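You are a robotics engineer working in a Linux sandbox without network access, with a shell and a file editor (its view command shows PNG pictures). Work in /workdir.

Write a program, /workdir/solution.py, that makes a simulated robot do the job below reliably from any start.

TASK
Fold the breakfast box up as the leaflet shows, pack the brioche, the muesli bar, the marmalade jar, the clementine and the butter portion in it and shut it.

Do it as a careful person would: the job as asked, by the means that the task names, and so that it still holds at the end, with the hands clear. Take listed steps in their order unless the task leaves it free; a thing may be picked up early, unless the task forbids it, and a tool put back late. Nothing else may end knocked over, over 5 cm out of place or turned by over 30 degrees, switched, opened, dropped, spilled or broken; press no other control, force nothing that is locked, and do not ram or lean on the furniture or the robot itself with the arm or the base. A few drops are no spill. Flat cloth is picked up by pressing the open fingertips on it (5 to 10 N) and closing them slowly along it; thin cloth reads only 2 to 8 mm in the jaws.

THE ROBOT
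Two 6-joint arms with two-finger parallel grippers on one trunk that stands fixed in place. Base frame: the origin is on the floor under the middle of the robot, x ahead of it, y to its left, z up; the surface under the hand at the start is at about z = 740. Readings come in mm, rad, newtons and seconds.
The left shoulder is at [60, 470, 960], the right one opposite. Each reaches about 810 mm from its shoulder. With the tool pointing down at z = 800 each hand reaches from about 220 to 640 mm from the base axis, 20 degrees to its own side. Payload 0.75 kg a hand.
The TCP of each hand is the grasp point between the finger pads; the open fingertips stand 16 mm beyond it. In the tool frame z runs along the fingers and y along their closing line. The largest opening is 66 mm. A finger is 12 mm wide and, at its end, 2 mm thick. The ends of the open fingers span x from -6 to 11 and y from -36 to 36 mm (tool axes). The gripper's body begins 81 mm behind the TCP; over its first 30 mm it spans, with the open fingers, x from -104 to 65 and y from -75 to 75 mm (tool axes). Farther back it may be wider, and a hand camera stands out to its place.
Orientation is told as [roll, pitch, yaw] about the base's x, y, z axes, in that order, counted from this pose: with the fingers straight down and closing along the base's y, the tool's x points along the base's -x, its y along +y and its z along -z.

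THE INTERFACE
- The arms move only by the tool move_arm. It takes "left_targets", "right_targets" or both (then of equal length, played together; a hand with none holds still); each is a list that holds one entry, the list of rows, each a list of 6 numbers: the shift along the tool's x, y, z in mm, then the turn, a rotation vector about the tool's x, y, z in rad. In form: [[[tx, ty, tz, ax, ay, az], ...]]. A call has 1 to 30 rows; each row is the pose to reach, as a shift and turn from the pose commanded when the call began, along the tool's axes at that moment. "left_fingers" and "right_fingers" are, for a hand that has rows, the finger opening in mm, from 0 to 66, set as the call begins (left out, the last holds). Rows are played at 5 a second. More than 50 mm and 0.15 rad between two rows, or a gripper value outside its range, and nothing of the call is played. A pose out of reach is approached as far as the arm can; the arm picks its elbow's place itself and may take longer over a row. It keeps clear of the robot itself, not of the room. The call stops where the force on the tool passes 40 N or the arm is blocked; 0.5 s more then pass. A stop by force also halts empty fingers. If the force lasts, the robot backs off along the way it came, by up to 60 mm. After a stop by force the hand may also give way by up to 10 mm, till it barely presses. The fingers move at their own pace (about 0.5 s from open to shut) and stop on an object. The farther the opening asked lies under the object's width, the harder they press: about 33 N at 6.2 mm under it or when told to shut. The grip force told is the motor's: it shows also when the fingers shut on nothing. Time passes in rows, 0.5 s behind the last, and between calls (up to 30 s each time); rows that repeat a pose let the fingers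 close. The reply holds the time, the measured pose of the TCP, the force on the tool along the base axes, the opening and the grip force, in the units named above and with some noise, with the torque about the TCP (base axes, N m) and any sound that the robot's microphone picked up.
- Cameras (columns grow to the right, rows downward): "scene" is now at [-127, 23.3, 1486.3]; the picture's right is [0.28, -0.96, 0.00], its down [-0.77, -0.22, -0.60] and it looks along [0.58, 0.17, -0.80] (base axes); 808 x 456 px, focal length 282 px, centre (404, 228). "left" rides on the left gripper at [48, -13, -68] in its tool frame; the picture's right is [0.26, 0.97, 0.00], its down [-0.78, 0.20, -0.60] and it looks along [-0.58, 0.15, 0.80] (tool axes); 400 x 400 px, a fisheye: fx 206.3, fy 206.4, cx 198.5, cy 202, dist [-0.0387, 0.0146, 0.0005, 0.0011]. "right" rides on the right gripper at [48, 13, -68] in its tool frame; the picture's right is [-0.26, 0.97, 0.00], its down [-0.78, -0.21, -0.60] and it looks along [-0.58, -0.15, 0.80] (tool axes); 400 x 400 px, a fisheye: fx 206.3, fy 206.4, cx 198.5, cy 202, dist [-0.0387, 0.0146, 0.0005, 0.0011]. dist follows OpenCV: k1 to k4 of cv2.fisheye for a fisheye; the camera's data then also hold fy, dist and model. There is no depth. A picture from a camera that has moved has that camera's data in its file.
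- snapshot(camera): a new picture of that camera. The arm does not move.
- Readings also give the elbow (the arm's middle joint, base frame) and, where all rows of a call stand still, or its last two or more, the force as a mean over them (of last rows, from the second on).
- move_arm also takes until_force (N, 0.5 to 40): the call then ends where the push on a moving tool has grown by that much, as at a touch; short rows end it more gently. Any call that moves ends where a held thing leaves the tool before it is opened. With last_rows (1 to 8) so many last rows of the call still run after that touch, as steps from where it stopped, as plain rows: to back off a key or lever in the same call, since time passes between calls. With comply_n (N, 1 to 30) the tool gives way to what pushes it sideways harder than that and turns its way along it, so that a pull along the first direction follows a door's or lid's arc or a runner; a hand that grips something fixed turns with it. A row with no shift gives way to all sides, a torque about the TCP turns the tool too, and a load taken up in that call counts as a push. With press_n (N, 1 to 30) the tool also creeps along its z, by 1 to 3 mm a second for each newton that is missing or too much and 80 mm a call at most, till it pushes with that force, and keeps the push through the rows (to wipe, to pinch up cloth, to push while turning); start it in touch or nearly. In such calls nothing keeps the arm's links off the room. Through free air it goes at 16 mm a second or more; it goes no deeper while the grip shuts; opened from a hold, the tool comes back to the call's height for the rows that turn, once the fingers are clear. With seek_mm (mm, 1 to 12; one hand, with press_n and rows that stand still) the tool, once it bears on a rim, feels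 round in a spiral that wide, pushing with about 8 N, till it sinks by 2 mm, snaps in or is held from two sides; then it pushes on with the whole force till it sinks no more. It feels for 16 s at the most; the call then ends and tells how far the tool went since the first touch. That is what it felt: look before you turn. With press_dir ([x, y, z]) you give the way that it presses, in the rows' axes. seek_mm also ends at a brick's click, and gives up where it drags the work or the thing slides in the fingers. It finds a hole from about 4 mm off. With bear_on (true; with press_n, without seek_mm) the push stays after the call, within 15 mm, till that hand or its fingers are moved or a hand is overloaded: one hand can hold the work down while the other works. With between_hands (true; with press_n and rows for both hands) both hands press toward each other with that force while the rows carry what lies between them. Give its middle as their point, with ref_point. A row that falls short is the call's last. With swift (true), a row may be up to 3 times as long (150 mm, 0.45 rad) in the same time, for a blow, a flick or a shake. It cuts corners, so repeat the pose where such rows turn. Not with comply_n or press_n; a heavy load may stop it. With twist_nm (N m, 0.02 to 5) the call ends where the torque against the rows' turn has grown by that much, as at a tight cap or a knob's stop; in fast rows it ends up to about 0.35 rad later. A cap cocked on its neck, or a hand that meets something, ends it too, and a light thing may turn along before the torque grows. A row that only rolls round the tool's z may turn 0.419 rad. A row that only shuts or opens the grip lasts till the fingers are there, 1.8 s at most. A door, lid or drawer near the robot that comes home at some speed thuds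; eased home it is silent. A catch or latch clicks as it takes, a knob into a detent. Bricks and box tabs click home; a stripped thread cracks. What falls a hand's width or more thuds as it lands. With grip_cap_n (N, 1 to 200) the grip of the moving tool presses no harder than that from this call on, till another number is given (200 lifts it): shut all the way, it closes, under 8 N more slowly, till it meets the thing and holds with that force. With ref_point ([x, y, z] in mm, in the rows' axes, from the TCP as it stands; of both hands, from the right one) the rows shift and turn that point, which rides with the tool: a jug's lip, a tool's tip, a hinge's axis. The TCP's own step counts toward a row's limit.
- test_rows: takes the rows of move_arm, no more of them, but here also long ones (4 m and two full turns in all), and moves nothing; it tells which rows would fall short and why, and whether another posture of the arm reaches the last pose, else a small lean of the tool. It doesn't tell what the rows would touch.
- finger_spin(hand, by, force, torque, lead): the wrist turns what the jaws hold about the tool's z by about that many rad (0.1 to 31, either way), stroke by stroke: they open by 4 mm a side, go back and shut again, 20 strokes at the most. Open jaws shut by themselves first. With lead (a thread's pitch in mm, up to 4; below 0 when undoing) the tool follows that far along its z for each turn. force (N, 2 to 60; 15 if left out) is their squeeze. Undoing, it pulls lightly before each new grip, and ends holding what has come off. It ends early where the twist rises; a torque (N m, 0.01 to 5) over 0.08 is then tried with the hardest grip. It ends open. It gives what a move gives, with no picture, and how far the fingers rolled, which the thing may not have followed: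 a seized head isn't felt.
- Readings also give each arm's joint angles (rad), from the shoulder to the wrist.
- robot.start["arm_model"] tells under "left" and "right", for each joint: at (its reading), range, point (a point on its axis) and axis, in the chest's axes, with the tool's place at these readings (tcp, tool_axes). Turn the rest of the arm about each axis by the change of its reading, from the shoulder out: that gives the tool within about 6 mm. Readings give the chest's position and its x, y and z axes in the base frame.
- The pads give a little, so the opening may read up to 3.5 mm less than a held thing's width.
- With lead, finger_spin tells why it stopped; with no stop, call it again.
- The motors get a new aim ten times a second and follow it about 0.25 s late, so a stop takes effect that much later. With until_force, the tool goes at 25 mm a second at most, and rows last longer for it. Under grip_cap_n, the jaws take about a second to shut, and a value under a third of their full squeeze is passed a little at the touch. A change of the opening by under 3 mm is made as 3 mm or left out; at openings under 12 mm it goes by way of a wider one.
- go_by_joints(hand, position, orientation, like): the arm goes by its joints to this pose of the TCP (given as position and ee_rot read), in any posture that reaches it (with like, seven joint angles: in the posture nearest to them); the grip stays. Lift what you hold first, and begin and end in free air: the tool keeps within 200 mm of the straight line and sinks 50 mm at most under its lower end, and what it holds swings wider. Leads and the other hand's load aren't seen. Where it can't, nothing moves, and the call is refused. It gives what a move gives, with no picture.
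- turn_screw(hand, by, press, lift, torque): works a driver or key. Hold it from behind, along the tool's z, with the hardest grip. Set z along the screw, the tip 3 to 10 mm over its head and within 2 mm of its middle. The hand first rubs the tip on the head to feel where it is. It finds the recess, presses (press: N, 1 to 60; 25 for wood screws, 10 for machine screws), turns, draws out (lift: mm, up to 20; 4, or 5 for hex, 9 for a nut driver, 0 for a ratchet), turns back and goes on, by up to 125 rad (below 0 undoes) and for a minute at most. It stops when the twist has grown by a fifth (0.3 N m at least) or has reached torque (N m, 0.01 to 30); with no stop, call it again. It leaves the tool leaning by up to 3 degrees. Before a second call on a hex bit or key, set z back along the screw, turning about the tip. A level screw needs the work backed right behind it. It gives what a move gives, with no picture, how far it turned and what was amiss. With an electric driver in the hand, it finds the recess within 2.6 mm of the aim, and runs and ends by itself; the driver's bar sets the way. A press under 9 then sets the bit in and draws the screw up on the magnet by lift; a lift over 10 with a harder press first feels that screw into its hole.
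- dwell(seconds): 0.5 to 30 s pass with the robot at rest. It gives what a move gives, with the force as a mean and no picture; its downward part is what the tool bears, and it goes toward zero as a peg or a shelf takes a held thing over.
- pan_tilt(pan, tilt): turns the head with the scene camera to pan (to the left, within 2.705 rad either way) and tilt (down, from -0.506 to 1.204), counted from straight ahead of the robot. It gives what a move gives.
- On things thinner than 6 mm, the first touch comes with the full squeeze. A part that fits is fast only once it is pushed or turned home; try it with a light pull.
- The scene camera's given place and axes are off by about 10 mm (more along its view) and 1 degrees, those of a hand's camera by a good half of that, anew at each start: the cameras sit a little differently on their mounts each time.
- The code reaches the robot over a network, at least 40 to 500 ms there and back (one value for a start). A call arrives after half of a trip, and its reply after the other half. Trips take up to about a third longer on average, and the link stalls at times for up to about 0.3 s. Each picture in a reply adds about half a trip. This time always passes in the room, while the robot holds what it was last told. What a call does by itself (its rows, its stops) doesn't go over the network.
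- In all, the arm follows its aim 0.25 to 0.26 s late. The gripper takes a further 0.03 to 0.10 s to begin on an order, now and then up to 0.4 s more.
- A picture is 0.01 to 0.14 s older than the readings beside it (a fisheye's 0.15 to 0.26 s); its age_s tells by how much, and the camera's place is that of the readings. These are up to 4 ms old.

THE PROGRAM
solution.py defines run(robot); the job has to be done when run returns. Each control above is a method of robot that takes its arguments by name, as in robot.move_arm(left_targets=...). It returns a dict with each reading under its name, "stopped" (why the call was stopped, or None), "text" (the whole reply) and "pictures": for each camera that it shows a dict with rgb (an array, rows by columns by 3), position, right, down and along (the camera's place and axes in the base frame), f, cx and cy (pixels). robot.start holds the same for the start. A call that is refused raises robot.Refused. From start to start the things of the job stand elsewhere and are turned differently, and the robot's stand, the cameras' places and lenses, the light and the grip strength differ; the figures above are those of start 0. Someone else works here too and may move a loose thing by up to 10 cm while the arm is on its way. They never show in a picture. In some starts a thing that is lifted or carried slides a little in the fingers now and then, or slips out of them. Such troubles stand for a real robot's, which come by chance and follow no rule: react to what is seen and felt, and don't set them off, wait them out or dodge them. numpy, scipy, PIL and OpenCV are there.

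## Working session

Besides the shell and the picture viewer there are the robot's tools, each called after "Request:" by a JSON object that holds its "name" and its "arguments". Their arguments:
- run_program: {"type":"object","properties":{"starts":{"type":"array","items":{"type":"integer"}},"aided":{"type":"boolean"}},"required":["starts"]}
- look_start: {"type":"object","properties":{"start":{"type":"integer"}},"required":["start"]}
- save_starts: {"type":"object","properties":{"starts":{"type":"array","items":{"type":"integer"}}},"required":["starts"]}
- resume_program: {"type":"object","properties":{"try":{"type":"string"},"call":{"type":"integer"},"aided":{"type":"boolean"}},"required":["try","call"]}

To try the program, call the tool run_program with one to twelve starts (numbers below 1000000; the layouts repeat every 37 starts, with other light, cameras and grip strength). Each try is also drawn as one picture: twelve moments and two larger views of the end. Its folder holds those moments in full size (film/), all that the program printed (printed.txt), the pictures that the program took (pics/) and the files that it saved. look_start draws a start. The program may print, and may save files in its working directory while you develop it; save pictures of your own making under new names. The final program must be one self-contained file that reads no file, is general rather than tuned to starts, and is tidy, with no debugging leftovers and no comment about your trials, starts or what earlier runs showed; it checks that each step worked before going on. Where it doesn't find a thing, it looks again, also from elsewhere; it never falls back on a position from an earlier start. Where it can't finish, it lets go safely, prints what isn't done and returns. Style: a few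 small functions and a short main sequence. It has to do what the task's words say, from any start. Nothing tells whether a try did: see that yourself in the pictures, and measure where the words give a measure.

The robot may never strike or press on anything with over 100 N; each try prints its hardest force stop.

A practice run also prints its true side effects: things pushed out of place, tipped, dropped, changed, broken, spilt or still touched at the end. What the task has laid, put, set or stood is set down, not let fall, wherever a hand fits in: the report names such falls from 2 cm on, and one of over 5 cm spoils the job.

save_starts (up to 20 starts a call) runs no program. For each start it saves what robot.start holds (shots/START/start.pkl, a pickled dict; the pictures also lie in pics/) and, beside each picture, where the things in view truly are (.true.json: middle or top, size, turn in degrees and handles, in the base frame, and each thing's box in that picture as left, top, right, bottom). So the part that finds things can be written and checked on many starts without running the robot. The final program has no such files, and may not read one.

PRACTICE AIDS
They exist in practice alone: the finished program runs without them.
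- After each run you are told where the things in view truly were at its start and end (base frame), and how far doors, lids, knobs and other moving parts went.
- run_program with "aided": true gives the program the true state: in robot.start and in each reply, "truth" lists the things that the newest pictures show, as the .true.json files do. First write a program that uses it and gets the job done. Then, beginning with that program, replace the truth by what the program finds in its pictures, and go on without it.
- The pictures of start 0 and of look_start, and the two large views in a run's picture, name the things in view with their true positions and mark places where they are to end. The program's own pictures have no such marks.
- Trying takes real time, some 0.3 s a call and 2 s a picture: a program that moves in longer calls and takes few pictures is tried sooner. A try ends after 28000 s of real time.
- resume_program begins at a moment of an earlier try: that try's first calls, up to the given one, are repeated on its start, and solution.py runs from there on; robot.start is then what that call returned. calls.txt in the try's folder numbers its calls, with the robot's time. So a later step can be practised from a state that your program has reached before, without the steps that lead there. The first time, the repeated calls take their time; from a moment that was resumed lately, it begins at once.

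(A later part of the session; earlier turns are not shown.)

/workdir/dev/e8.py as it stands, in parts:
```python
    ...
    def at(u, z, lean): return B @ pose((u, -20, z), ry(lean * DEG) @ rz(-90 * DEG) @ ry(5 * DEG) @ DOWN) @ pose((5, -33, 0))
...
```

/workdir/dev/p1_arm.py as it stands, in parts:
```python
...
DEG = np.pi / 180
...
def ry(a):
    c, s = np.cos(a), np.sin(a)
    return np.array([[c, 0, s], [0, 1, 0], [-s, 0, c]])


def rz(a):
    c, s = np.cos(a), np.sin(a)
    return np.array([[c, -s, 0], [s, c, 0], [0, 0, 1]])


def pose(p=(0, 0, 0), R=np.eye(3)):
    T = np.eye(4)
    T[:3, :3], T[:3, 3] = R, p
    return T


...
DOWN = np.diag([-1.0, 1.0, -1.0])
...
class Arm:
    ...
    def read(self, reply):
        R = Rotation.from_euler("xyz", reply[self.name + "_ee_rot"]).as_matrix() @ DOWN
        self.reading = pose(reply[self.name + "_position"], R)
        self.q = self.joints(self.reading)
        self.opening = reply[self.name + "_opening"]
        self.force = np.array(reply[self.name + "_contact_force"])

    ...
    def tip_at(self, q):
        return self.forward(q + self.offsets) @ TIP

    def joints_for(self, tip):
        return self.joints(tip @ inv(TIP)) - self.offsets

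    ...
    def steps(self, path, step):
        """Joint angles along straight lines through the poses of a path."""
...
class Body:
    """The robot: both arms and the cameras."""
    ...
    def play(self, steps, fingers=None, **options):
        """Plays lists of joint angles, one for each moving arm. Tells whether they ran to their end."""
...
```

Request:
{"name": "run_program", "arguments": {"starts": [12], "aided": true}}

```text
start 12: the program ran to its end; ended at 93 s after 33 calls; force stops 0; side effects: none; picture: runs/012_start12/film.png
truly, at the start (base frame, mm): breakfast box middle [323.0, -70.0, 741.0], turned -174.0 degrees; brioche middle [386.0, 334.0, 757.0], turned -118.0 degrees; breakfast box inside top [323.0, -72.0, 743.0], turned -174.0 degrees; muesli bar middle [596.0, 299.0, 749.0], turned 87.0 degrees; marmalade jar middle [608.0, 126.0, 760.0], turned 90.0 degrees; clementine middle [518.0, 130.0, 759.0], turned 10.0 degrees; butter portion middle [489.0, 202.0, 748.0], turned 21.0 degrees; breakfast box back wall middle [337.0, -195.0, 741.0], turned to -0.0 degrees (shut 90.0, open 0.0); breakfast box left side middle [453.0, -56.0, 741.0], turned to 0.0 degrees (shut 90.0, open 0.0); breakfast box front wall middle [309.0, 55.0, 741.0], turned to -0.0 degrees (shut 90.0, open 0.0); breakfast box right side middle [193.0, -85.0, 741.0], turned to 0.0 degrees (shut 90.0, open 0.0); breakfast box left back ear middle [466.0, -178.0, 741.0], turned to 0.0 degrees (shut 90.0, open 0.0); breakfast box wall top middle [305.0, 87.0, 741.0], turned to -0.0 degrees (shut 90.0, open 0.0); breakfast box left front ear middle [439.0, 66.0, 741.0], turned to -0.0 degrees (shut 90.0, open 0.0); breakfast box right back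 ear middle [206.0, -207.0, 741.0], turned to 0.0 degrees (shut 90.0, open 0.0); breakfast box right front ear middle [180.0, 37.0, 741.0], turned to -0.0 degrees (shut 90.0, open 0.0)
truly, at the end (base frame, mm): breakfast box middle [310.0, -74.0, 742.0], turned -173.0 degrees; brioche middle [386.0, 334.0, 757.0], turned -118.0 degrees; breakfast box inside top [310.0, -76.0, 743.0], turned -173.0 degrees; muesli bar middle [596.0, 299.0, 749.0], turned 87.0 degrees; marmalade jar middle [608.0, 126.0, 760.0], turned 90.0 degrees; clementine middle [518.0, 130.0, 759.0], turned 10.0 degrees; butter portion middle [489.0, 202.0, 748.0], turned 21.0 degrees; breakfast box left side middle [440.0, -57.0, 742.0], turned to 0.0 degrees (shut 90.0, open 0.0); breakfast box right side middle [180.0, -91.0, 742.0], turned to 0.0 degrees (shut 90.0, open 0.0); breakfast box front wall middle [294.0, 51.0, 742.0], turned to 0.0 degrees (shut 90.0, open 0.0); breakfast box right front ear middle [165.0, 31.0, 742.0], turned to 0.0 degrees (shut 90.0, open 0.0); breakfast box left back ear middle [455.0, -179.0, 742.0], turned to 0.0 degrees (shut 90.0, open 0.0); breakfast box wall top middle [289.0, 83.0, 742.0], turned to -0.0 degrees (shut 90.0, open 0.0); breakfast box inner wall middle [285.0, 114.0, 742.0], turned to -0.0 degrees (shut 90.0, open 0.0); breakfast box back wall middle [326.0, -199.0, 742.0], turned to 0.0 degrees (shut 90.0, open 0.0); breakfast box left front ear middle [423.0, 64.0, 742.0], turned to 0.0 degrees (shut 90.0, open 0.0)
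truly, parts that move: breakfast box back wall turns from 90 (shut) to 0 (open) degrees: -0 at the start, -0 to -0 on the way, 0 at the end; breakfast box left side turns from 90 (shut) to 0 (open) degrees: 0 at the start, 0 to 0 on the way, 0 at the end; breakfast box front wall turns from 90 (shut) to 0 (open) degrees: -0 at the start, -0 to -0 on the way, 0 at the end; breakfast box right side turns from 90 (shut) to 0 (open) degrees: 0 at the start, 0 to 0 on the way, 0 at the end; breakfast box left back ear turns from 90 (shut) to 0 (open) degrees: 0 at the start, 0 to 0 on the way, 0 at the end; breakfast box wall top turns from 90 (shut) to 0 (open) degrees: -0 at the start, -0 to -0 on the way, -0 at the end; breakfast box left front ear turns from 90 (shut) to 0 (open) degrees: -0 at the start, -0 to -0 on the way, 0 at the end; breakfast box right back ear turns from 90 (shut) to 0 (open) degrees: 0 at the start, 0 to 0 on the way, 0 at the end
hold     tip[-61.8  22.3  15.3] aim[-61.8  22.3  15.3] F[ 1. -2.  3.] o65.9 g0.0 | box[323, -70, 741] 6 t0  left hand out of reach, approached as far as the arm can: row 1 (row 1: the arm would meet the robot's body; short by 10.0 mm and 0.0 rad)
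down fing [166.8 -14.2   5.3] ang 3.4 r 65.4 [0.0] [-0. -1. 16.] 
in fing [164.8 -17.4   6.4] ang 4.4 r 63.5 [0.0] [11.  6.  5.] 
0 fing [164.9 -17.5   6. ] ang 4.0 r 63.6 [0.0] [9. 6. 2.] 
4 fing [164.1 -19.8   5.5] ang 3.7 r 62.7 [0.0] [9. 6. 1.] 
8 fing [162.1 -20.    4.8] ang 3.2 r 60.7 [0.0] [ 8.  6. -2.] 
11 fing [160.2 -20.    4.7] ang 3.1 r 58.8 [0.0] [ 9.  6. -3.] 
14 fing [160.1 -19.8   4.9] ang 3.4 r 58.7 [0.0] [ 9.  7. -5.] 
17 fing [158.8 -18.9   6.5] ang 5.0 r 57.5 [0.0] [ 8.  7. -5.] 
20 fing [158.5 -18.8   8.6] ang 7.1 r 57.5 [0.0] [ 9.  7. -4.] 
24 fing [155.5 -18.9  11.1] ang 10.1 r 54.9 [0.0] [ 8.  6. -5.] 
28 fing [153.9 -18.9  13.9] ang 13.3 r 53.8 [0.0] [ 8.  6. -4.] 
33 fing [152.1 -17.   17.6] ang 17.6 r 53.1 [0.0] [ 8.  6. -5.] 
40 fing [147.5 -18.2  21. ] ang 23.0 r 50.0 [0.0] [ 9.  7. -3.] 
50 fing [141.1 -18.7  26.1] ang 31.8 r 46.6 [0.0] [ 8.  7. -4.] 
60 fing [134.3 -18.9  29. ] ang 40.0 r 42.8 [0.0] [ 8.  7. -3.] 
75 fing [123.5 -17.8  31.6] ang 53.9 r 37.3 [0.0] [ 8.  7. -3.] 
90 fing [114.2 -18.3  32.5] ang 67.8 r 33.5 [0.0] [ 7.  6. -4.] 
105 fing [105.5 -18.2  28.9] ang 81.6 r 27.7 [0.0] [ 6.  6. -4.] 
120 fing [101.2 -18.   34.6] ang 90.5 r 33.1 [0.0] [-0.  0.  8.] 
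back fing [108.1 -21.3  27.1] ang 75.5 r 26.4 [0.0] [-6. -4.  2.] 
back fing [117.2 -19.8  26.5] ang 57.9 r 29.5 [0.0] [-6. -6.  2.] 
back fing [131.6 -19.7  27.1] ang 40.4 r 39.5 [0.0] [-6. -6.  1.] 
up fing [151.3 -22.2  75.4] ang 56.0 r 89.1 [0.0] [ 0. -0. -5.] 
wait fing [151.3 -22.3  75.4] ang 56.0 r 89.1 [0.0] [ 0.  1. -4.] 
wait fing [151.3 -22.2  75.5] ang 56.0 r 89.2 [0.0] [ 1.  1. -4.] 
wait fing [151.4 -22.2  75.7] ang 56.1 r 89.5 [0.0] [ 0.  1. -4.]
```

```bash
cd /workdir && cat dev/p1_arm.py && cat dev/dbg.py && cat dev/e8.py && ls runs dev
```

```text
import cv2
import numpy as np
from scipy.optimize import least_squares
from scipy.spatial.transform import Rotation

# ---------------------------------------------------------------- geometry (mm, rad)

UP = np.array([0.0, 0.0, 1.0])
DEG = np.pi / 180


class Trouble(Exception):
    """A step that cannot be completed."""


def unit(v):
    v = np.asarray(v, float)
    return v / (np.linalg.norm(v, axis=-1, keepdims=True) + 1e-12)


def rx(a):
    c, s = np.cos(a), np.sin(a)
    return np.array([[1, 0, 0], [0, c, -s], [0, s, c]])


def ry(a):
    c, s = np.cos(a), np.sin(a)
    return np.array([[c, 0, s], [0, 1, 0], [-s, 0, c]])


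def rz(a):
    c, s = np.cos(a), np.sin(a)
    return np.array([[c, -s, 0], [s, c, 0], [0, 0, 1]])


def pose(p=(0, 0, 0), R=np.eye(3)):
    T = np.eye(4)
    T[:3, :3], T[:3, 3] = R, p
    return T


def inv(T):
    return pose(-T[:3, :3].T @ T[:3, 3], T[:3, :3].T)


def apply(T, points):
    return np.asarray(points, float) @ T[:3, :3].T + T[:3, 3]


def turn(point, axis, angle):
    """The rigid motion that turns about a line."""
    R = cv2.Rodrigues(unit(axis) * angle)[0]
    return pose(point - R @ point, R)


def nudge(d):
    """A small rigid motion: a shift, and a turn given as mm at 200 mm."""
    return pose(d[:3], cv2.Rodrigues(np.asarray(d[3:6], float) / 200)[0])


def rotvec(R):
    return Rotation.from_matrix(R).as_rotvec()


def blend(A, B, t):
    R = A[:3, :3] @ cv2.Rodrigues(rotvec(A[:3, :3].T @ B[:3, :3]) * t)[0]
    return pose(A[:3, 3] + (B[:3, 3] - A[:3, 3]) * t, R)


def raised(T, dz):
    return pose((0, 0, dz)) @ T


# ---------------------------------------------------------------- arms

DOWN = np.diag([-1.0, 1.0, -1.0])
TIP = pose((4, 0, 16))                  # all hand poses are of the point between the fingertips
UPPER_ARM, FOREARM, WRIST, CRANK = 305.9, 300.0, 199.8, 0.196
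Q_LOW = np.array([-3.05, -1.81, 0.30, -3.05, 0.12, -3.05])
Q_HIGH = np.array([3.05, 1.2217, 3.10, 3.05, 2.199, 3.05])
FRICTION = np.array([3.5, 9.5, 8.0, 7.0, 5.0, 7.0]) / 1000     # how far each joint trails its aim


class Arm:
    """One arm: its kinematics, its calibration and what it was last told."""

    def __init__(self, name, start):
        self.name, self.side = name, 1 if name == "right" else -1
        self.shoulder = np.array([60.0, -470.0 * self.side, 960.0])
        self.offsets = np.zeros(6)
        self.lead = np.zeros(6)
        self.read(start)
        self.told, self.goal = self.reading, self.q

    def read(self, reply):
        R = Rotation.from_euler("xyz", reply[self.name + "_ee_rot"]).as_matrix() @ DOWN
        self.reading = pose(reply[self.name + "_position"], R)
        self.q = self.joints(self.reading)
        self.opening = reply[self.name + "_opening"]
        self.force = np.array(reply[self.name + "_contact_force"])

    def forward(self, q):
        waist = rz(self.side * q[0])
        fore = waist @ ry(q[1] + q[2])
        R = fore @ rz(self.side * q[3]) @ ry(q[4]) @ rz(self.side * q[5])
        elbow = self.shoulder + (waist @ ry(q[1] + CRANK))[:, 2] * UPPER_ARM
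        return pose(elbow + fore[:, 2] * FOREARM + R[:, 2] * WRIST, R)

    def joints(self, T):
        w = T[:3, 3] - T[:3, 2] * WRIST - self.shoulder
        waist = np.arctan2(w[1], w[0])
        bend = np.arccos(np.clip((w @ w - UPPER_ARM ** 2 - FOREARM ** 2) / (2 * UPPER_ARM * FOREARM), -1, 1))
        lift = np.arctan2(np.hypot(w[0], w[1]), w[2])
        lift -= np.arctan2(FOREARM * np.sin(bend), UPPER_ARM + FOREARM * np.cos(bend))
        M = (rz(waist) @ ry(lift + bend)).T @ T[:3, :3]
        return np.array([self.side * waist, lift - CRANK, bend + CRANK, self.side * np.arctan2(M[1, 2], M[0, 2]),
                         np.arccos(np.clip(M[2, 2], -1, 1)), self.side * np.arctan2(M[2, 1], -M[2, 0])])

    def tip_at(self, q):
        return self.forward(q + self.offsets) @ TIP

    def joints_for(self, tip):
        return self.joints(tip @ inv(TIP)) - self.offsets

    def slack(self, tip):
        """How far the nearest joint is from its end in this pose."""
        q = self.joints_for(tip)
        return min((q - Q_LOW).min(), (Q_HIGH - q).min())

    @property
    def tip(self):
        return self.tip_at(self.q)

    @property
    def aim(self):
        return self.tip_at(self.goal)

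    def steps(self, path, step):
        """Joint angles along straight lines through the poses of a path."""
        out, last = [], self.aim
        for T in path:
            span = max(np.linalg.norm(T[:3, 3] - last[:3, 3]) / step,
                       np.linalg.norm(rotvec(last[:3, :3].T @ T[:3, :3])) / min(0.11, step / 80))
            n = max(1, int(np.ceil(span)))
            out += [self.joints_for(blend(last, T, (i + 1) / n)) for i in range(n)]
            last = T
        return out

    def rows(self, steps):
        """Rows of move_arm for these joint angles, each leading by the joints' friction."""
        base, rows = inv(self.told), []
        for q in steps:
            self.lead = np.clip(self.lead + 4 * (q - self.goal), -FRICTION, FRICTION)
            self.goal, self.told = q, self.forward(q + self.lead)
            D = base @ self.told
            rows.append([float(x) for x in (*D[:3, 3], *rotvec(D[:3, :3]))])
        return rows

    def resync(self):
        self.told, self.goal, self.lead = self.reading, self.q, np.zeros(6)


class Body:
    """The robot: both arms and the cameras."""

    def __init__(self, robot):
        self.robot, self.reply = robot, robot.start
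        self.left, self.right = Arm("left", robot.start), Arm("right", robot.start)

    def take(self, reply):
        self.reply = reply
        self.left.read(reply)
        self.right.read(reply)

    def play(self, steps, fingers=None, **options):
        """Plays lists of joint angles, one for each moving arm. Tells whether they ran to their end."""
        count = max(len(s) for s in steps.values())
        for first in range(0, count, 30):
            call = dict(options)
            for arm, s in steps.items():
                call[arm.name + "_targets"] = [arm.rows((s + s[-1:] * (count - len(s)))[first:first + 30])]
                if fingers is not None:
                    call[arm.name + "_fingers"] = float(fingers)
            self.take(self.robot.move_arm(**call))
            short = [arm for arm in steps if arm.name + " hand out of reach" in self.reply["text"]]
            if self.reply["stopped"] or short:
                for arm in steps:
                    arm.resync()
                return False
        return True

    def move(self, arm, path, step=30, fingers=None, **options):
        return self.play({arm: arm.steps(path, step)}, fingers, **options)

    def grip(self, arm, opening, force=200, rows=3):
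        return self.play({arm: [arm.goal] * rows}, opening, grip_cap_n=force)

    def picture(self, camera):
        return self.robot.snapshot(camera=camera)["pictures"][camera]

# ---- debugging aids
import pickle, json
np.set_printoptions(suppress=True, precision=1, linewidth=200)
SHORT = {'left side':'far','right side':'near','left front ear':'farFE','right front ear':'nearFE','left back ear':'farBE','right back ear':'nearBE','front wall':'front','wall top':'top','inner wall':'inner','back wall':'back','lid':'lid','left lid wing':'farW','right lid wing':'nearW','lid flap':'flap'}
def tbox(truth):
    t = [t for t in truth if t['name'] == 'breakfast box'][0]
    return pose((t['centre'][0], t['centre'][1], 740), rz((t['yaw'] - 180) * DEG))
def tstate(truth):
    o = ''
    for t in truth or []:
        n = t['name'][14:]
        if t['name'] == 'breakfast box': o += f"box{[int(c) for c in t['centre']]} {(t['yaw'])%360-180:.0f} t{t['tilt']} "
        if n in SHORT and abs(t['now']) > 1: o += f"{SHORT[n]}={t['now']:.0f} "
    return o
def say(b, tag, arm, B):
    r = b.reply; x = [l for l in r['text'].split('\n') if not l.startswith(('left_', 'right_', 'chest', 'head', 'time_s', 'left joints', 'right joints', 'stops so'))]
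    print(f"{tag:8s} tip{apply(inv(B), arm.tip[:3, 3])} aim{apply(inv(B), arm.aim[:3, 3])} F{(B[:3,:3].T @ arm.force).round(0)} o{arm.opening} g{r[arm.name + '_finger_force']} | {tstate(r.get('truth'))}", *x)
def run(robot):
    b = Body(robot); L, R = b.left, b.right
    L.offsets = np.array([-33.8, -2.0, -6.0, 65.3, 43.7, -36.2]) / 1000; R.offsets = np.array([-6.7, -14.1, 17.2, 44.0, -31.2, -35.6]) / 1000
    B = tbox(robot.start['truth'])
    b.play({L: L.steps([pose((330, 450, 1000), DOWN)], 35), R: R.steps([pose((330, -500, 1000), DOWN)], 35)})
    robot.pan_tilt(pan=-0.15, tilt=0.95); b.picture('scene')
    OL = rz(90 * DEG) @ ry(10 * DEG) @ DOWN
    b.move(L, [B @ pose((-60, 20, 80), OL), B @ pose((-60, 20, 15), OL)]); b.move(L, [B @ pose((-60, 20, -6), OL)], step=5); say(b, 'hold', L, B)
    def at(u, z, lean): return B @ pose((u, -20, z), ry(lean * DEG) @ rz(-90 * DEG) @ ry(5 * DEG) @ DOWN) @ pose((5, -33, 0))
    def rep(tag):
        Bn = tbox(b.reply['truth']); f = apply(inv(Bn) @ R.tip, [-5, 33, 0]); a = [t['now'] for t in b.reply['truth'] if t['name'].endswith('left side')]
        print(tag, 'fing', f, 'ang %.1f r %.1f' % (np.degrees(np.arctan2(f[2] - 1.5, f[0] - 101.5)), np.hypot(f[2] - 1.5, f[0] - 101.5)), a, (B[:3, :3].T @ R.force).round(0), b.reply['stopped'] or '')
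    b.move(R, [at(168, 70, 0), at(168, 10, 0)]); b.move(R, [at(168, -3, 0)], step=4); rep('down')
    b.move(R, [at(155, -3, 0)], step=4); rep('in')
    for a in (0, 4, 8, 11, 14, 17, 20, 24, 28, 33, 40, 50, 60, 75, 90, 105, 120):
        r = 52 - a / 6
        b.move(R, [at(101.5 + r * np.cos(a * DEG), r * np.sin(a * DEG), min(0, 80 - a) * .7)], step=4); rep(a)
    b.picture('right')
    for u in (100, 110, 125):
        b.move(R, [at(u, 35, -10)], step=6); rep('back')
    b.move(R, [at(140, 35, 0), at(145, 90, 0)], step=10); rep('up')
    for k in (2, 10, 30): b.take(robot.dwell(seconds=k)); rep('wait')
dev:
armdata.pkl
armfit.py
armfit2.py
dbg.py
e1.py
e2.py
e3.py
e4.py
e5.py
e6.py
e7.py
e8.py
e_cal.py
fingfit.py
fitshape.py
flatfit.py
kin.py
lib0.py
mont.py
p1_arm.py
vis0.py

runs:
003_start14
004_start14
005_start11
005_start12
005_start26
006_start26
007_start12
008_start12
009_start12
010_start12
011_start12
012_start12
```

View /workdir/start0/pics/000_scene.png

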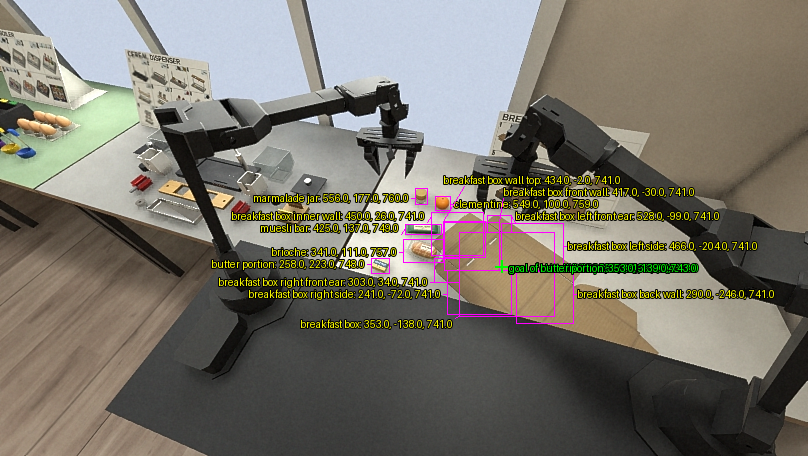

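```bash
cd /workdir && sed -i 's/(-60, 20, /(-30, 30, /g' dev/e8.py && cat dev/p1_arm.py dev/dbg.py dev/e8.py > solution.py
```

```text
(no output)
```

Request:
{"name": "run_program", "arguments": {"starts": [12], "aided": true}}

```text
start 12: the program ran to its end; ended at 94 s after 33 calls; force stops 0; side effects: bb box is still touched; picture: runs/013_start12/film.png
truly, at the start (base frame, mm): breakfast box middle [323.0, -70.0, 741.0], turned -174.0 degrees; brioche middle [386.0, 334.0, 757.0], turned -118.0 degrees; breakfast box inside top [323.0, -72.0, 743.0], turned -174.0 degrees; muesli bar middle [596.0, 299.0, 749.0], turned 87.0 degrees; marmalade jar middle [608.0, 126.0, 760.0], turned 90.0 degrees; clementine middle [518.0, 130.0, 759.0], turned 10.0 degrees; butter portion middle [489.0, 202.0, 748.0], turned 21.0 degrees; breakfast box back wall middle [337.0, -195.0, 741.0], turned to -0.0 degrees (shut 90.0, open 0.0); breakfast box left side middle [453.0, -56.0, 741.0], turned to 0.0 degrees (shut 90.0, open 0.0); breakfast box front wall middle [309.0, 55.0, 741.0], turned to -0.0 degrees (shut 90.0, open 0.0); breakfast box right side middle [193.0, -85.0, 741.0], turned to 0.0 degrees (shut 90.0, open 0.0); breakfast box left back ear middle [466.0, -178.0, 741.0], turned to 0.0 degrees (shut 90.0, open 0.0); breakfast box wall top middle [305.0, 87.0, 741.0], turned to -0.0 degrees (shut 90.0, open 0.0); breakfast box left front ear middle [439.0, 66.0, 741.0], turned to -0.0 degrees (shut 90.0, open 0.0); breakfast box right back ear middle [206.0, -207.0, 741.0], turned to 0.0 degrees (shut 90.0, open 0.0); breakfast box right front ear middle [180.0, 37.0, 741.0], turned to -0.0 degrees (shut 90.0, open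 0.0)
truly, at the end (base frame, mm): breakfast box middle [326.0, -76.0, 741.0], turned -174.0 degrees; brioche middle [386.0, 334.0, 757.0], turned -118.0 degrees; breakfast box inside top [326.0, -77.0, 743.0], turned -174.0 degrees; muesli bar middle [596.0, 299.0, 749.0], turned 87.0 degrees; marmalade jar middle [608.0, 126.0, 760.0], turned 90.0 degrees; clementine middle [518.0, 130.0, 759.0], turned 10.0 degrees; butter portion middle [489.0, 202.0, 748.0], turned 21.0 degrees; breakfast box front wall middle [312.0, 49.0, 742.0], turned to 0.0 degrees (shut 90.0, open 0.0); breakfast box left side middle [456.0, -61.0, 742.0], turned to 0.0 degrees (shut 90.0, open 0.0); breakfast box right side middle [196.0, -90.0, 742.0], turned to 0.0 degrees (shut 90.0, open 0.0); breakfast box wall top middle [308.0, 82.0, 742.0], turned to -0.0 degrees (shut 90.0, open 0.0); breakfast box right front ear middle [183.0, 32.0, 742.0], turned to 0.0 degrees (shut 90.0, open 0.0); breakfast box left back ear middle [469.0, -183.0, 742.0], turned to 0.0 degrees (shut 90.0, open 0.0); breakfast box inner wall middle [305.0, 113.0, 742.0], turned to -0.0 degrees (shut 90.0, open 0.0); breakfast box left front ear middle [442.0, 61.0, 742.0], turned to 0.0 degrees (shut 90.0, open 0.0); breakfast box back wall middle [340.0, -201.0, 741.0], turned to 0.0 degrees (shut 90.0, open 0.0)
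truly, parts that move: breakfast box back wall turns from 90 (shut) to 0 (open) degrees: -0 at the start, -0 to -0 on the way, 0 at the end; breakfast box left side turns from 90 (shut) to 0 (open) degrees: 0 at the start, 0 to 0 on the way, 0 at the end; breakfast box front wall turns from 90 (shut) to 0 (open) degrees: -0 at the start, -0 to -0 on the way, 0 at the end; breakfast box right side turns from 90 (shut) to 0 (open) degrees: 0 at the start, 0 to 0 on the way, 0 at the end; breakfast box left back ear turns from 90 (shut) to 0 (open) degrees: 0 at the start, 0 to 0 on the way, 0 at the end; breakfast box wall top turns from 90 (shut) to 0 (open) degrees: -0 at the start, -0 to -0 on the way, -0 at the end; breakfast box left front ear turns from 90 (shut) to 0 (open) degrees: -0 at the start, -0 to -0 on the way, 0 at the end; breakfast box right back ear turns from 90 (shut) to 0 (open) degrees: 0 at the start, 0 to 0 on the way, 0 at the end
hold     tip[-29.1  28.4   4. ] aim[-30.  30.  -6.] F[-4. 13. 21.] o65.9 g0.1 | box[324, -74, 741] 6 t0 
down fing [166.3 -11.1   5. ] ang 3.1 r 64.9 [0.0] [-0. -0. 17.] 
in fing [164.4 -14.8   6.3] ang 4.4 r 63.1 [0.0] [12.  7.  4.] 
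0 fing [160.3 -16.1   6.1] ang 4.5 r 58.9 [0.0] [11.  6.  3.] 
4 fing [155.2 -16.6   5. ] ang 3.8 r 53.8 [-0.0] [ 7.  4. -0.] 
8 fing [152.7 -16.9   5.1] ang 4.0 r 51.3 [-0.0] [ 9.  7. -2.] 
11 fing [150.4 -17.5   5.2] ang 4.3 r 49.1 [-0.0] [ 8.  7. -2.] 
14 fing [148.6 -17.3   5.3] ang 4.6 r 47.3 [-0.0] [ 8.  6. -4.] 
17 fing [145.1 -16.3   6.2] ang 6.1 r 43.9 [-0.0] [ 9.  7. -4.] 
20 fing [144.8 -16.5   8.4] ang 9.0 r 43.8 [-0.0] [ 9.  7. -5.] 
24 fing [142.6 -16.5  11.4] ang 13.6 r 42.2 [-0.0] [ 9.  7. -3.] 
28 fing [140.  -16.3  14.2] ang 18.2 r 40.6 [-0.0] [ 9.  7. -5.] 
33 fing [137.2 -16.4  17.1] ang 23.7 r 38.9 [-0.0] [ 9.  7. -4.] 
40 fing [133.7 -16.2  21.8] ang 32.2 r 38.1 [-0.0] [ 9.  8. -3.] 
50 fing [126.7 -16.4  25.7] ang 43.9 r 35.0 [-0.0] [ 9.  7. -4.] 
60 fing [120.3 -16.9  29.7] ang 56.3 r 33.9 [-0.0] [ 9.  8. -3.] 
75 fing [109.5 -16.2  32.5] ang 75.5 r 32.0 [-0.0] [ 8.  8. -3.] 
90 fing [ 99.8 -16.   32.8] ang 93.0 r 31.4 [-0.0] [ 7.  7. -3.] 
105 fing [101.4 -19.8  38.6] ang 90.1 r 37.1 [-0.0] [6. 2. 4.] 
120 fing [ 95.2 -20.6  34.5] ang 100.7 r 33.6 [0.0] [ 1. -2. 11.] 
back fing [ 91.5 -13.8  24.9] ang 113.2 r 25.5 [0.0] [-5. -9.  0.] 
back fing [95.5 -9.9 24.7] ang 104.6 r 24.0 [0.0] [-11. -12.   3.] 
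back fing [111.6  -8.9  27.6] ang 68.9 r 28.0 [0.0] [-5. -6.  2.] 
up fing [130.1  -9.1  74.9] ang 68.7 r 78.8 [0.0] [ 0.  1. -4.] 
wait fing [130.   -9.2  75.2] ang 68.9 r 79.0 [0.0] [ 1.  1. -4.] 
wait fing [130.   -9.1  75.2] ang 68.9 r 79.0 [0.0] [ 0.  0. -5.] 
wait fing [130.2  -8.2  75.4] ang 68.8 r 79.3 [0.0] [ 1.  1. -5.]
```

```bash
cd /workdir && python - <<'E'
s=open('dev/e8.py').read()
s=s.replace("at(168, 70, 0), at(168, 10, 0)","at(168, 70, 12), at(168, 10, 12)").replace("at(168, -3, 0)","at(168, -3, 12)").replace("at(155, -3, 0)","at(153, -3, 12)").replace("min(0, 80 - a) * .7","min(12, (80 - a) * .7)")
s=s.replace("r = 52 - a / 6","r = 50 - a / 8")
open('dev/e8.py','w').write(s)
E
cat dev/p1_arm.py dev/dbg.py dev/e8.py > solution.py
```

```text
(no output)
```

Request:
{"name": "run_program", "arguments": {"starts": [12], "aided": true}}

```text
start 12: the program ran to its end; ended at 94 s after 33 calls; force stops 0; side effects: bb box is still touched; picture: runs/014_start12/film.png
truly, at the start (base frame, mm): breakfast box middle [323.0, -70.0, 741.0], turned -174.0 degrees; brioche middle [386.0, 334.0, 757.0], turned -118.0 degrees; breakfast box inside top [323.0, -72.0, 743.0], turned -174.0 degrees; muesli bar middle [596.0, 299.0, 749.0], turned 87.0 degrees; marmalade jar middle [608.0, 126.0, 760.0], turned 90.0 degrees; clementine middle [518.0, 130.0, 759.0], turned 10.0 degrees; butter portion middle [489.0, 202.0, 748.0], turned 21.0 degrees; breakfast box back wall middle [337.0, -195.0, 741.0], turned to -0.0 degrees (shut 90.0, open 0.0); breakfast box left side middle [453.0, -56.0, 741.0], turned to 0.0 degrees (shut 90.0, open 0.0); breakfast box front wall middle [309.0, 55.0, 741.0], turned to -0.0 degrees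 (shut 90.0, open 0.0); breakfast box right side middle [193.0, -85.0, 741.0], turned to 0.0 degrees (shut 90.0, open 0.0); breakfast box left back ear middle [466.0, -178.0, 741.0], turned to 0.0 degrees (shut 90.0, open 0.0); breakfast box wall top middle [305.0, 87.0, 741.0], turned to -0.0 degrees (shut 90.0, open 0.0); breakfast box left front ear middle [439.0, 66.0, 741.0], turned to -0.0 degrees (shut 90.0, open 0.0); breakfast box right back ear middle [206.0, -207.0, 741.0], turned to 0.0 degrees (shut 90.0, open 0.0); breakfast box right front ear middle [180.0, 37.0, 741.0], turned to -0.0 degrees (shut 90.0, open 0.0)
truly, at the end (base frame, mm): breakfast box middle [319.0, -83.0, 741.0], turned -177.0 degrees; brioche middle [386.0, 334.0, 757.0], turned -118.0 degrees; breakfast box inside top [319.0, -85.0, 743.0], turned -177.0 degrees; muesli bar middle [596.0, 299.0, 749.0], turned 87.0 degrees; marmalade jar middle [608.0, 126.0, 760.0], turned 90.0 degrees; clementine middle [518.0, 130.0, 759.0], turned 10.0 degrees; butter portion middle [489.0, 202.0, 748.0], turned 21.0 degrees; breakfast box front wall middle [312.0, 42.0, 742.0], turned to 0.0 degrees (shut 90.0, open 0.0); breakfast box left side middle [450.0, -76.0, 742.0], turned to 0.0 degrees (shut 90.0, open 0.0); breakfast box right side middle [189.0, -90.0, 742.0], turned to 0.0 degrees (shut 90.0, open 0.0); breakfast box wall top middle [311.0, 75.0, 742.0], turned to -0.0 degrees (shut 90.0, open 0.0); breakfast box right front ear middle [182.0, 32.0, 742.0], turned to 0.0 degrees (shut 90.0, open 0.0); breakfast box inner wall middle [309.0, 107.0, 742.0], turned to -0.0 degrees (shut 90.0, open 0.0); breakfast box left front ear middle [443.0, 46.0, 742.0], turned to 0.0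 degrees (shut 90.0, open 0.0); breakfast box left back ear middle [456.0, -199.0, 742.0], turned to 0.0 degrees (shut 90.0, open 0.0); breakfast box back wall middle [326.0, -209.0, 741.0], turned to 0.0 degrees (shut 90.0, open 0.0)
truly, parts that move: breakfast box back wall turns from 90 (shut) to 0 (open) degrees: -0 at the start, -0 to -0 on the way, 0 at the end; breakfast box left side turns from 90 (shut) to 0 (open) degrees: 0 at the start, 0 to 12.3 on the way, 0 at the end; breakfast box front wall turns from 90 (shut) to 0 (open) degrees: -0 at the start, -0 to -0 on the way, 0 at the end; breakfast box right side turns from 90 (shut) to 0 (open) degrees: 0 at the start, 0 to 0 on the way, 0 at the end; breakfast box left back ear turns from 90 (shut) to 0 (open) degrees: 0 at the start, 0 to 0 on the way, 0 at the end; breakfast box wall top turns from 90 (shut) to 0 (open) degrees: -0 at the start, -0 to -0 on the way, -0 at the end; breakfast box left front ear turns from 90 (shut) to 0 (open) degrees: -0 at the start, -0 to -0 on the way, 0 at the end; breakfast box right back ear turns from 90 (shut) to 0 (open) degrees: 0 at the start, 0 to 0 on the way, 0 at the end
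hold     tip[-29.6  28.9   3.7] aim[-30.  30.  -6.] F[-4. 14. 21.] o65.9 g0.1 | box[324, -73, 741] 6 t0 
down fing [166.7  -9.8   2.9] ang 1.3 r 65.2 [0.0] [ 3.  1. 13.] 
in fing [161.3 -13.    3. ] ang 1.4 r 59.9 [0.0] [17.  9.  2.] 
0 fing [161.1 -14.3   3.1] ang 1.5 r 59.7 [0.0] [17.  9.  0.] 
4 fing [160.4 -13.8   3. ] ang 1.4 r 58.9 [0.0] [14.  7. -2.] 
8 fing [160.3 -14.4   3. ] ang 1.5 r 58.8 [0.0] [16.  8. -4.] 
11 fing [160.8 -13.2   3.9] ang 2.3 r 59.3 [0.9] [17.  6. -3.] 
14 fing [160.6 -12.7   5.2] ang 3.6 r 59.2 [2.1] [17.  7. -5.] 
17 fing [159.8 -13.8   7.4] ang 5.8 r 58.6 [4.3] [17.  7. -5.] 
20 fing [160.5 -14.2   7.8] ang 6.1 r 59.4 [4.7] [13.  4. -6.] 
24 fing [160.2 -13.9  11.2] ang 9.4 r 59.5 [8.0] [18.  7. -5.] 
28 fing [159.8 -12.   12.6] ang 10.8 r 59.3 [9.5] [18.  6. -7.] 
33 fing [159.5 -12.5  15.5] ang 13.6 r 59.7 [12.3] [18.  7. -6.] 
40 fing [139.    4.8  20.5] ang 26.9 r 42.0 [0.0] [11.  8. -4.] 
50 fing [134.9  -0.1  25.1] ang 35.3 r 40.9 [0.0] [13.  9. -3.] 
60 fing [128.6  -1.2  28.8] ang 45.3 r 38.5 [0.0] [11.  8. -4.] 
75 fing [117.   -2.3  33.1] ang 63.8 r 35.2 [0.0] [ 9.  7. -3.] 
90 fing [108.   -3.5  33.5] ang 78.6 r 32.6 [0.0] [ 6.  6. -3.] 
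105 fing [108.2 -11.   34.2] ang 78.4 r 33.4 [0.0] [ 8.  2. -2.] 
120 fing [101.8 -11.   34.5] ang 89.5 r 33.0 [0.0] [ 1. -1. 10.] 
back fing [100.   -1.9  26.8] ang 93.4 r 25.3 [0.0] [ -7. -10.  -2.] 
back fing [105.9   1.9  27.2] ang 80.3 r 26.1 [0.0] [ -7. -10.   1.] 
back fing [119.7   8.   30.9] ang 58.2 r 34.6 [0.0] [-5. -6.  2.] 
up fing [137.7   9.8  79.2] ang 65.0 r 85.8 [0.0] [ 0. -0. -4.] 
wait fing [137.7   9.8  79.3] ang 65.0 r 85.8 [0.0] [-1.  0. -4.] 
wait fing [137.7   9.8  79.4] ang 65.1 r 85.9 [0.0] [ 1.  0. -5.] 
wait fing [137.8   9.8  79.6] ang 65.1 r 86.2 [0.0] [ 0.  1. -4.]
```

```bash
cd /workdir && cat > dev/e9.py <<'E'
def run(robot):
    global FRICTION
    b = Body(robot); L, R = b.left, b.right
    FRICTION = FRICTION * 0
    rng = np.random.default_rng(1); log = []
    for r, z, tilt in ((330, 900, 0), (420, 900, 0), (500, 900, 0), (560, 900, 0), (640, 920, 35), (480, 900, -25)):
        def P(a): return pose(a.shoulder * [1, 1, 0]) @ pose((0, 0, 0), rz(a.side * 0.55)) @ pose((r, 0, z), ry(-tilt * DEG) @ DOWN)
        for rate, n in ((3, 20), (10, 8), (40, 3), (10, 8), (3, 20), (40, 3)):
            s = rng.choice([-1, 1], 6) * rate / 1000
            q0 = {a: a.joints_for(P(a)) for a in (L, R)}
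            b.play({a: a.steps([a.tip_at(q0[a] - s * n / 2)], 35) for a in (L, R)})
            for sg in (1, -1):
                before = {a: a.q for a in (L, R)}
                ok = b.play({a: [q0[a] + sg * s * (i + 1 - n / 2) for i in range(n)] for a in (L, R)})
                for a in (L, R):
                    log.append(dict(arm=a.name, r=r, rate=rate, s=sg * np.sign(s), goal=a.goal, q=a.q, before=before[a], ok=ok, F=a.force, T=b.reply[a.name + '_torque'], qa=b.reply[a.name + '_joint angles']))
    pickle.dump(log, open('log.pkl', 'wb'))
E
cat dev/p1_arm.py dev/dbg.py dev/e9.py > solution.py
```

```text
(no output)
```

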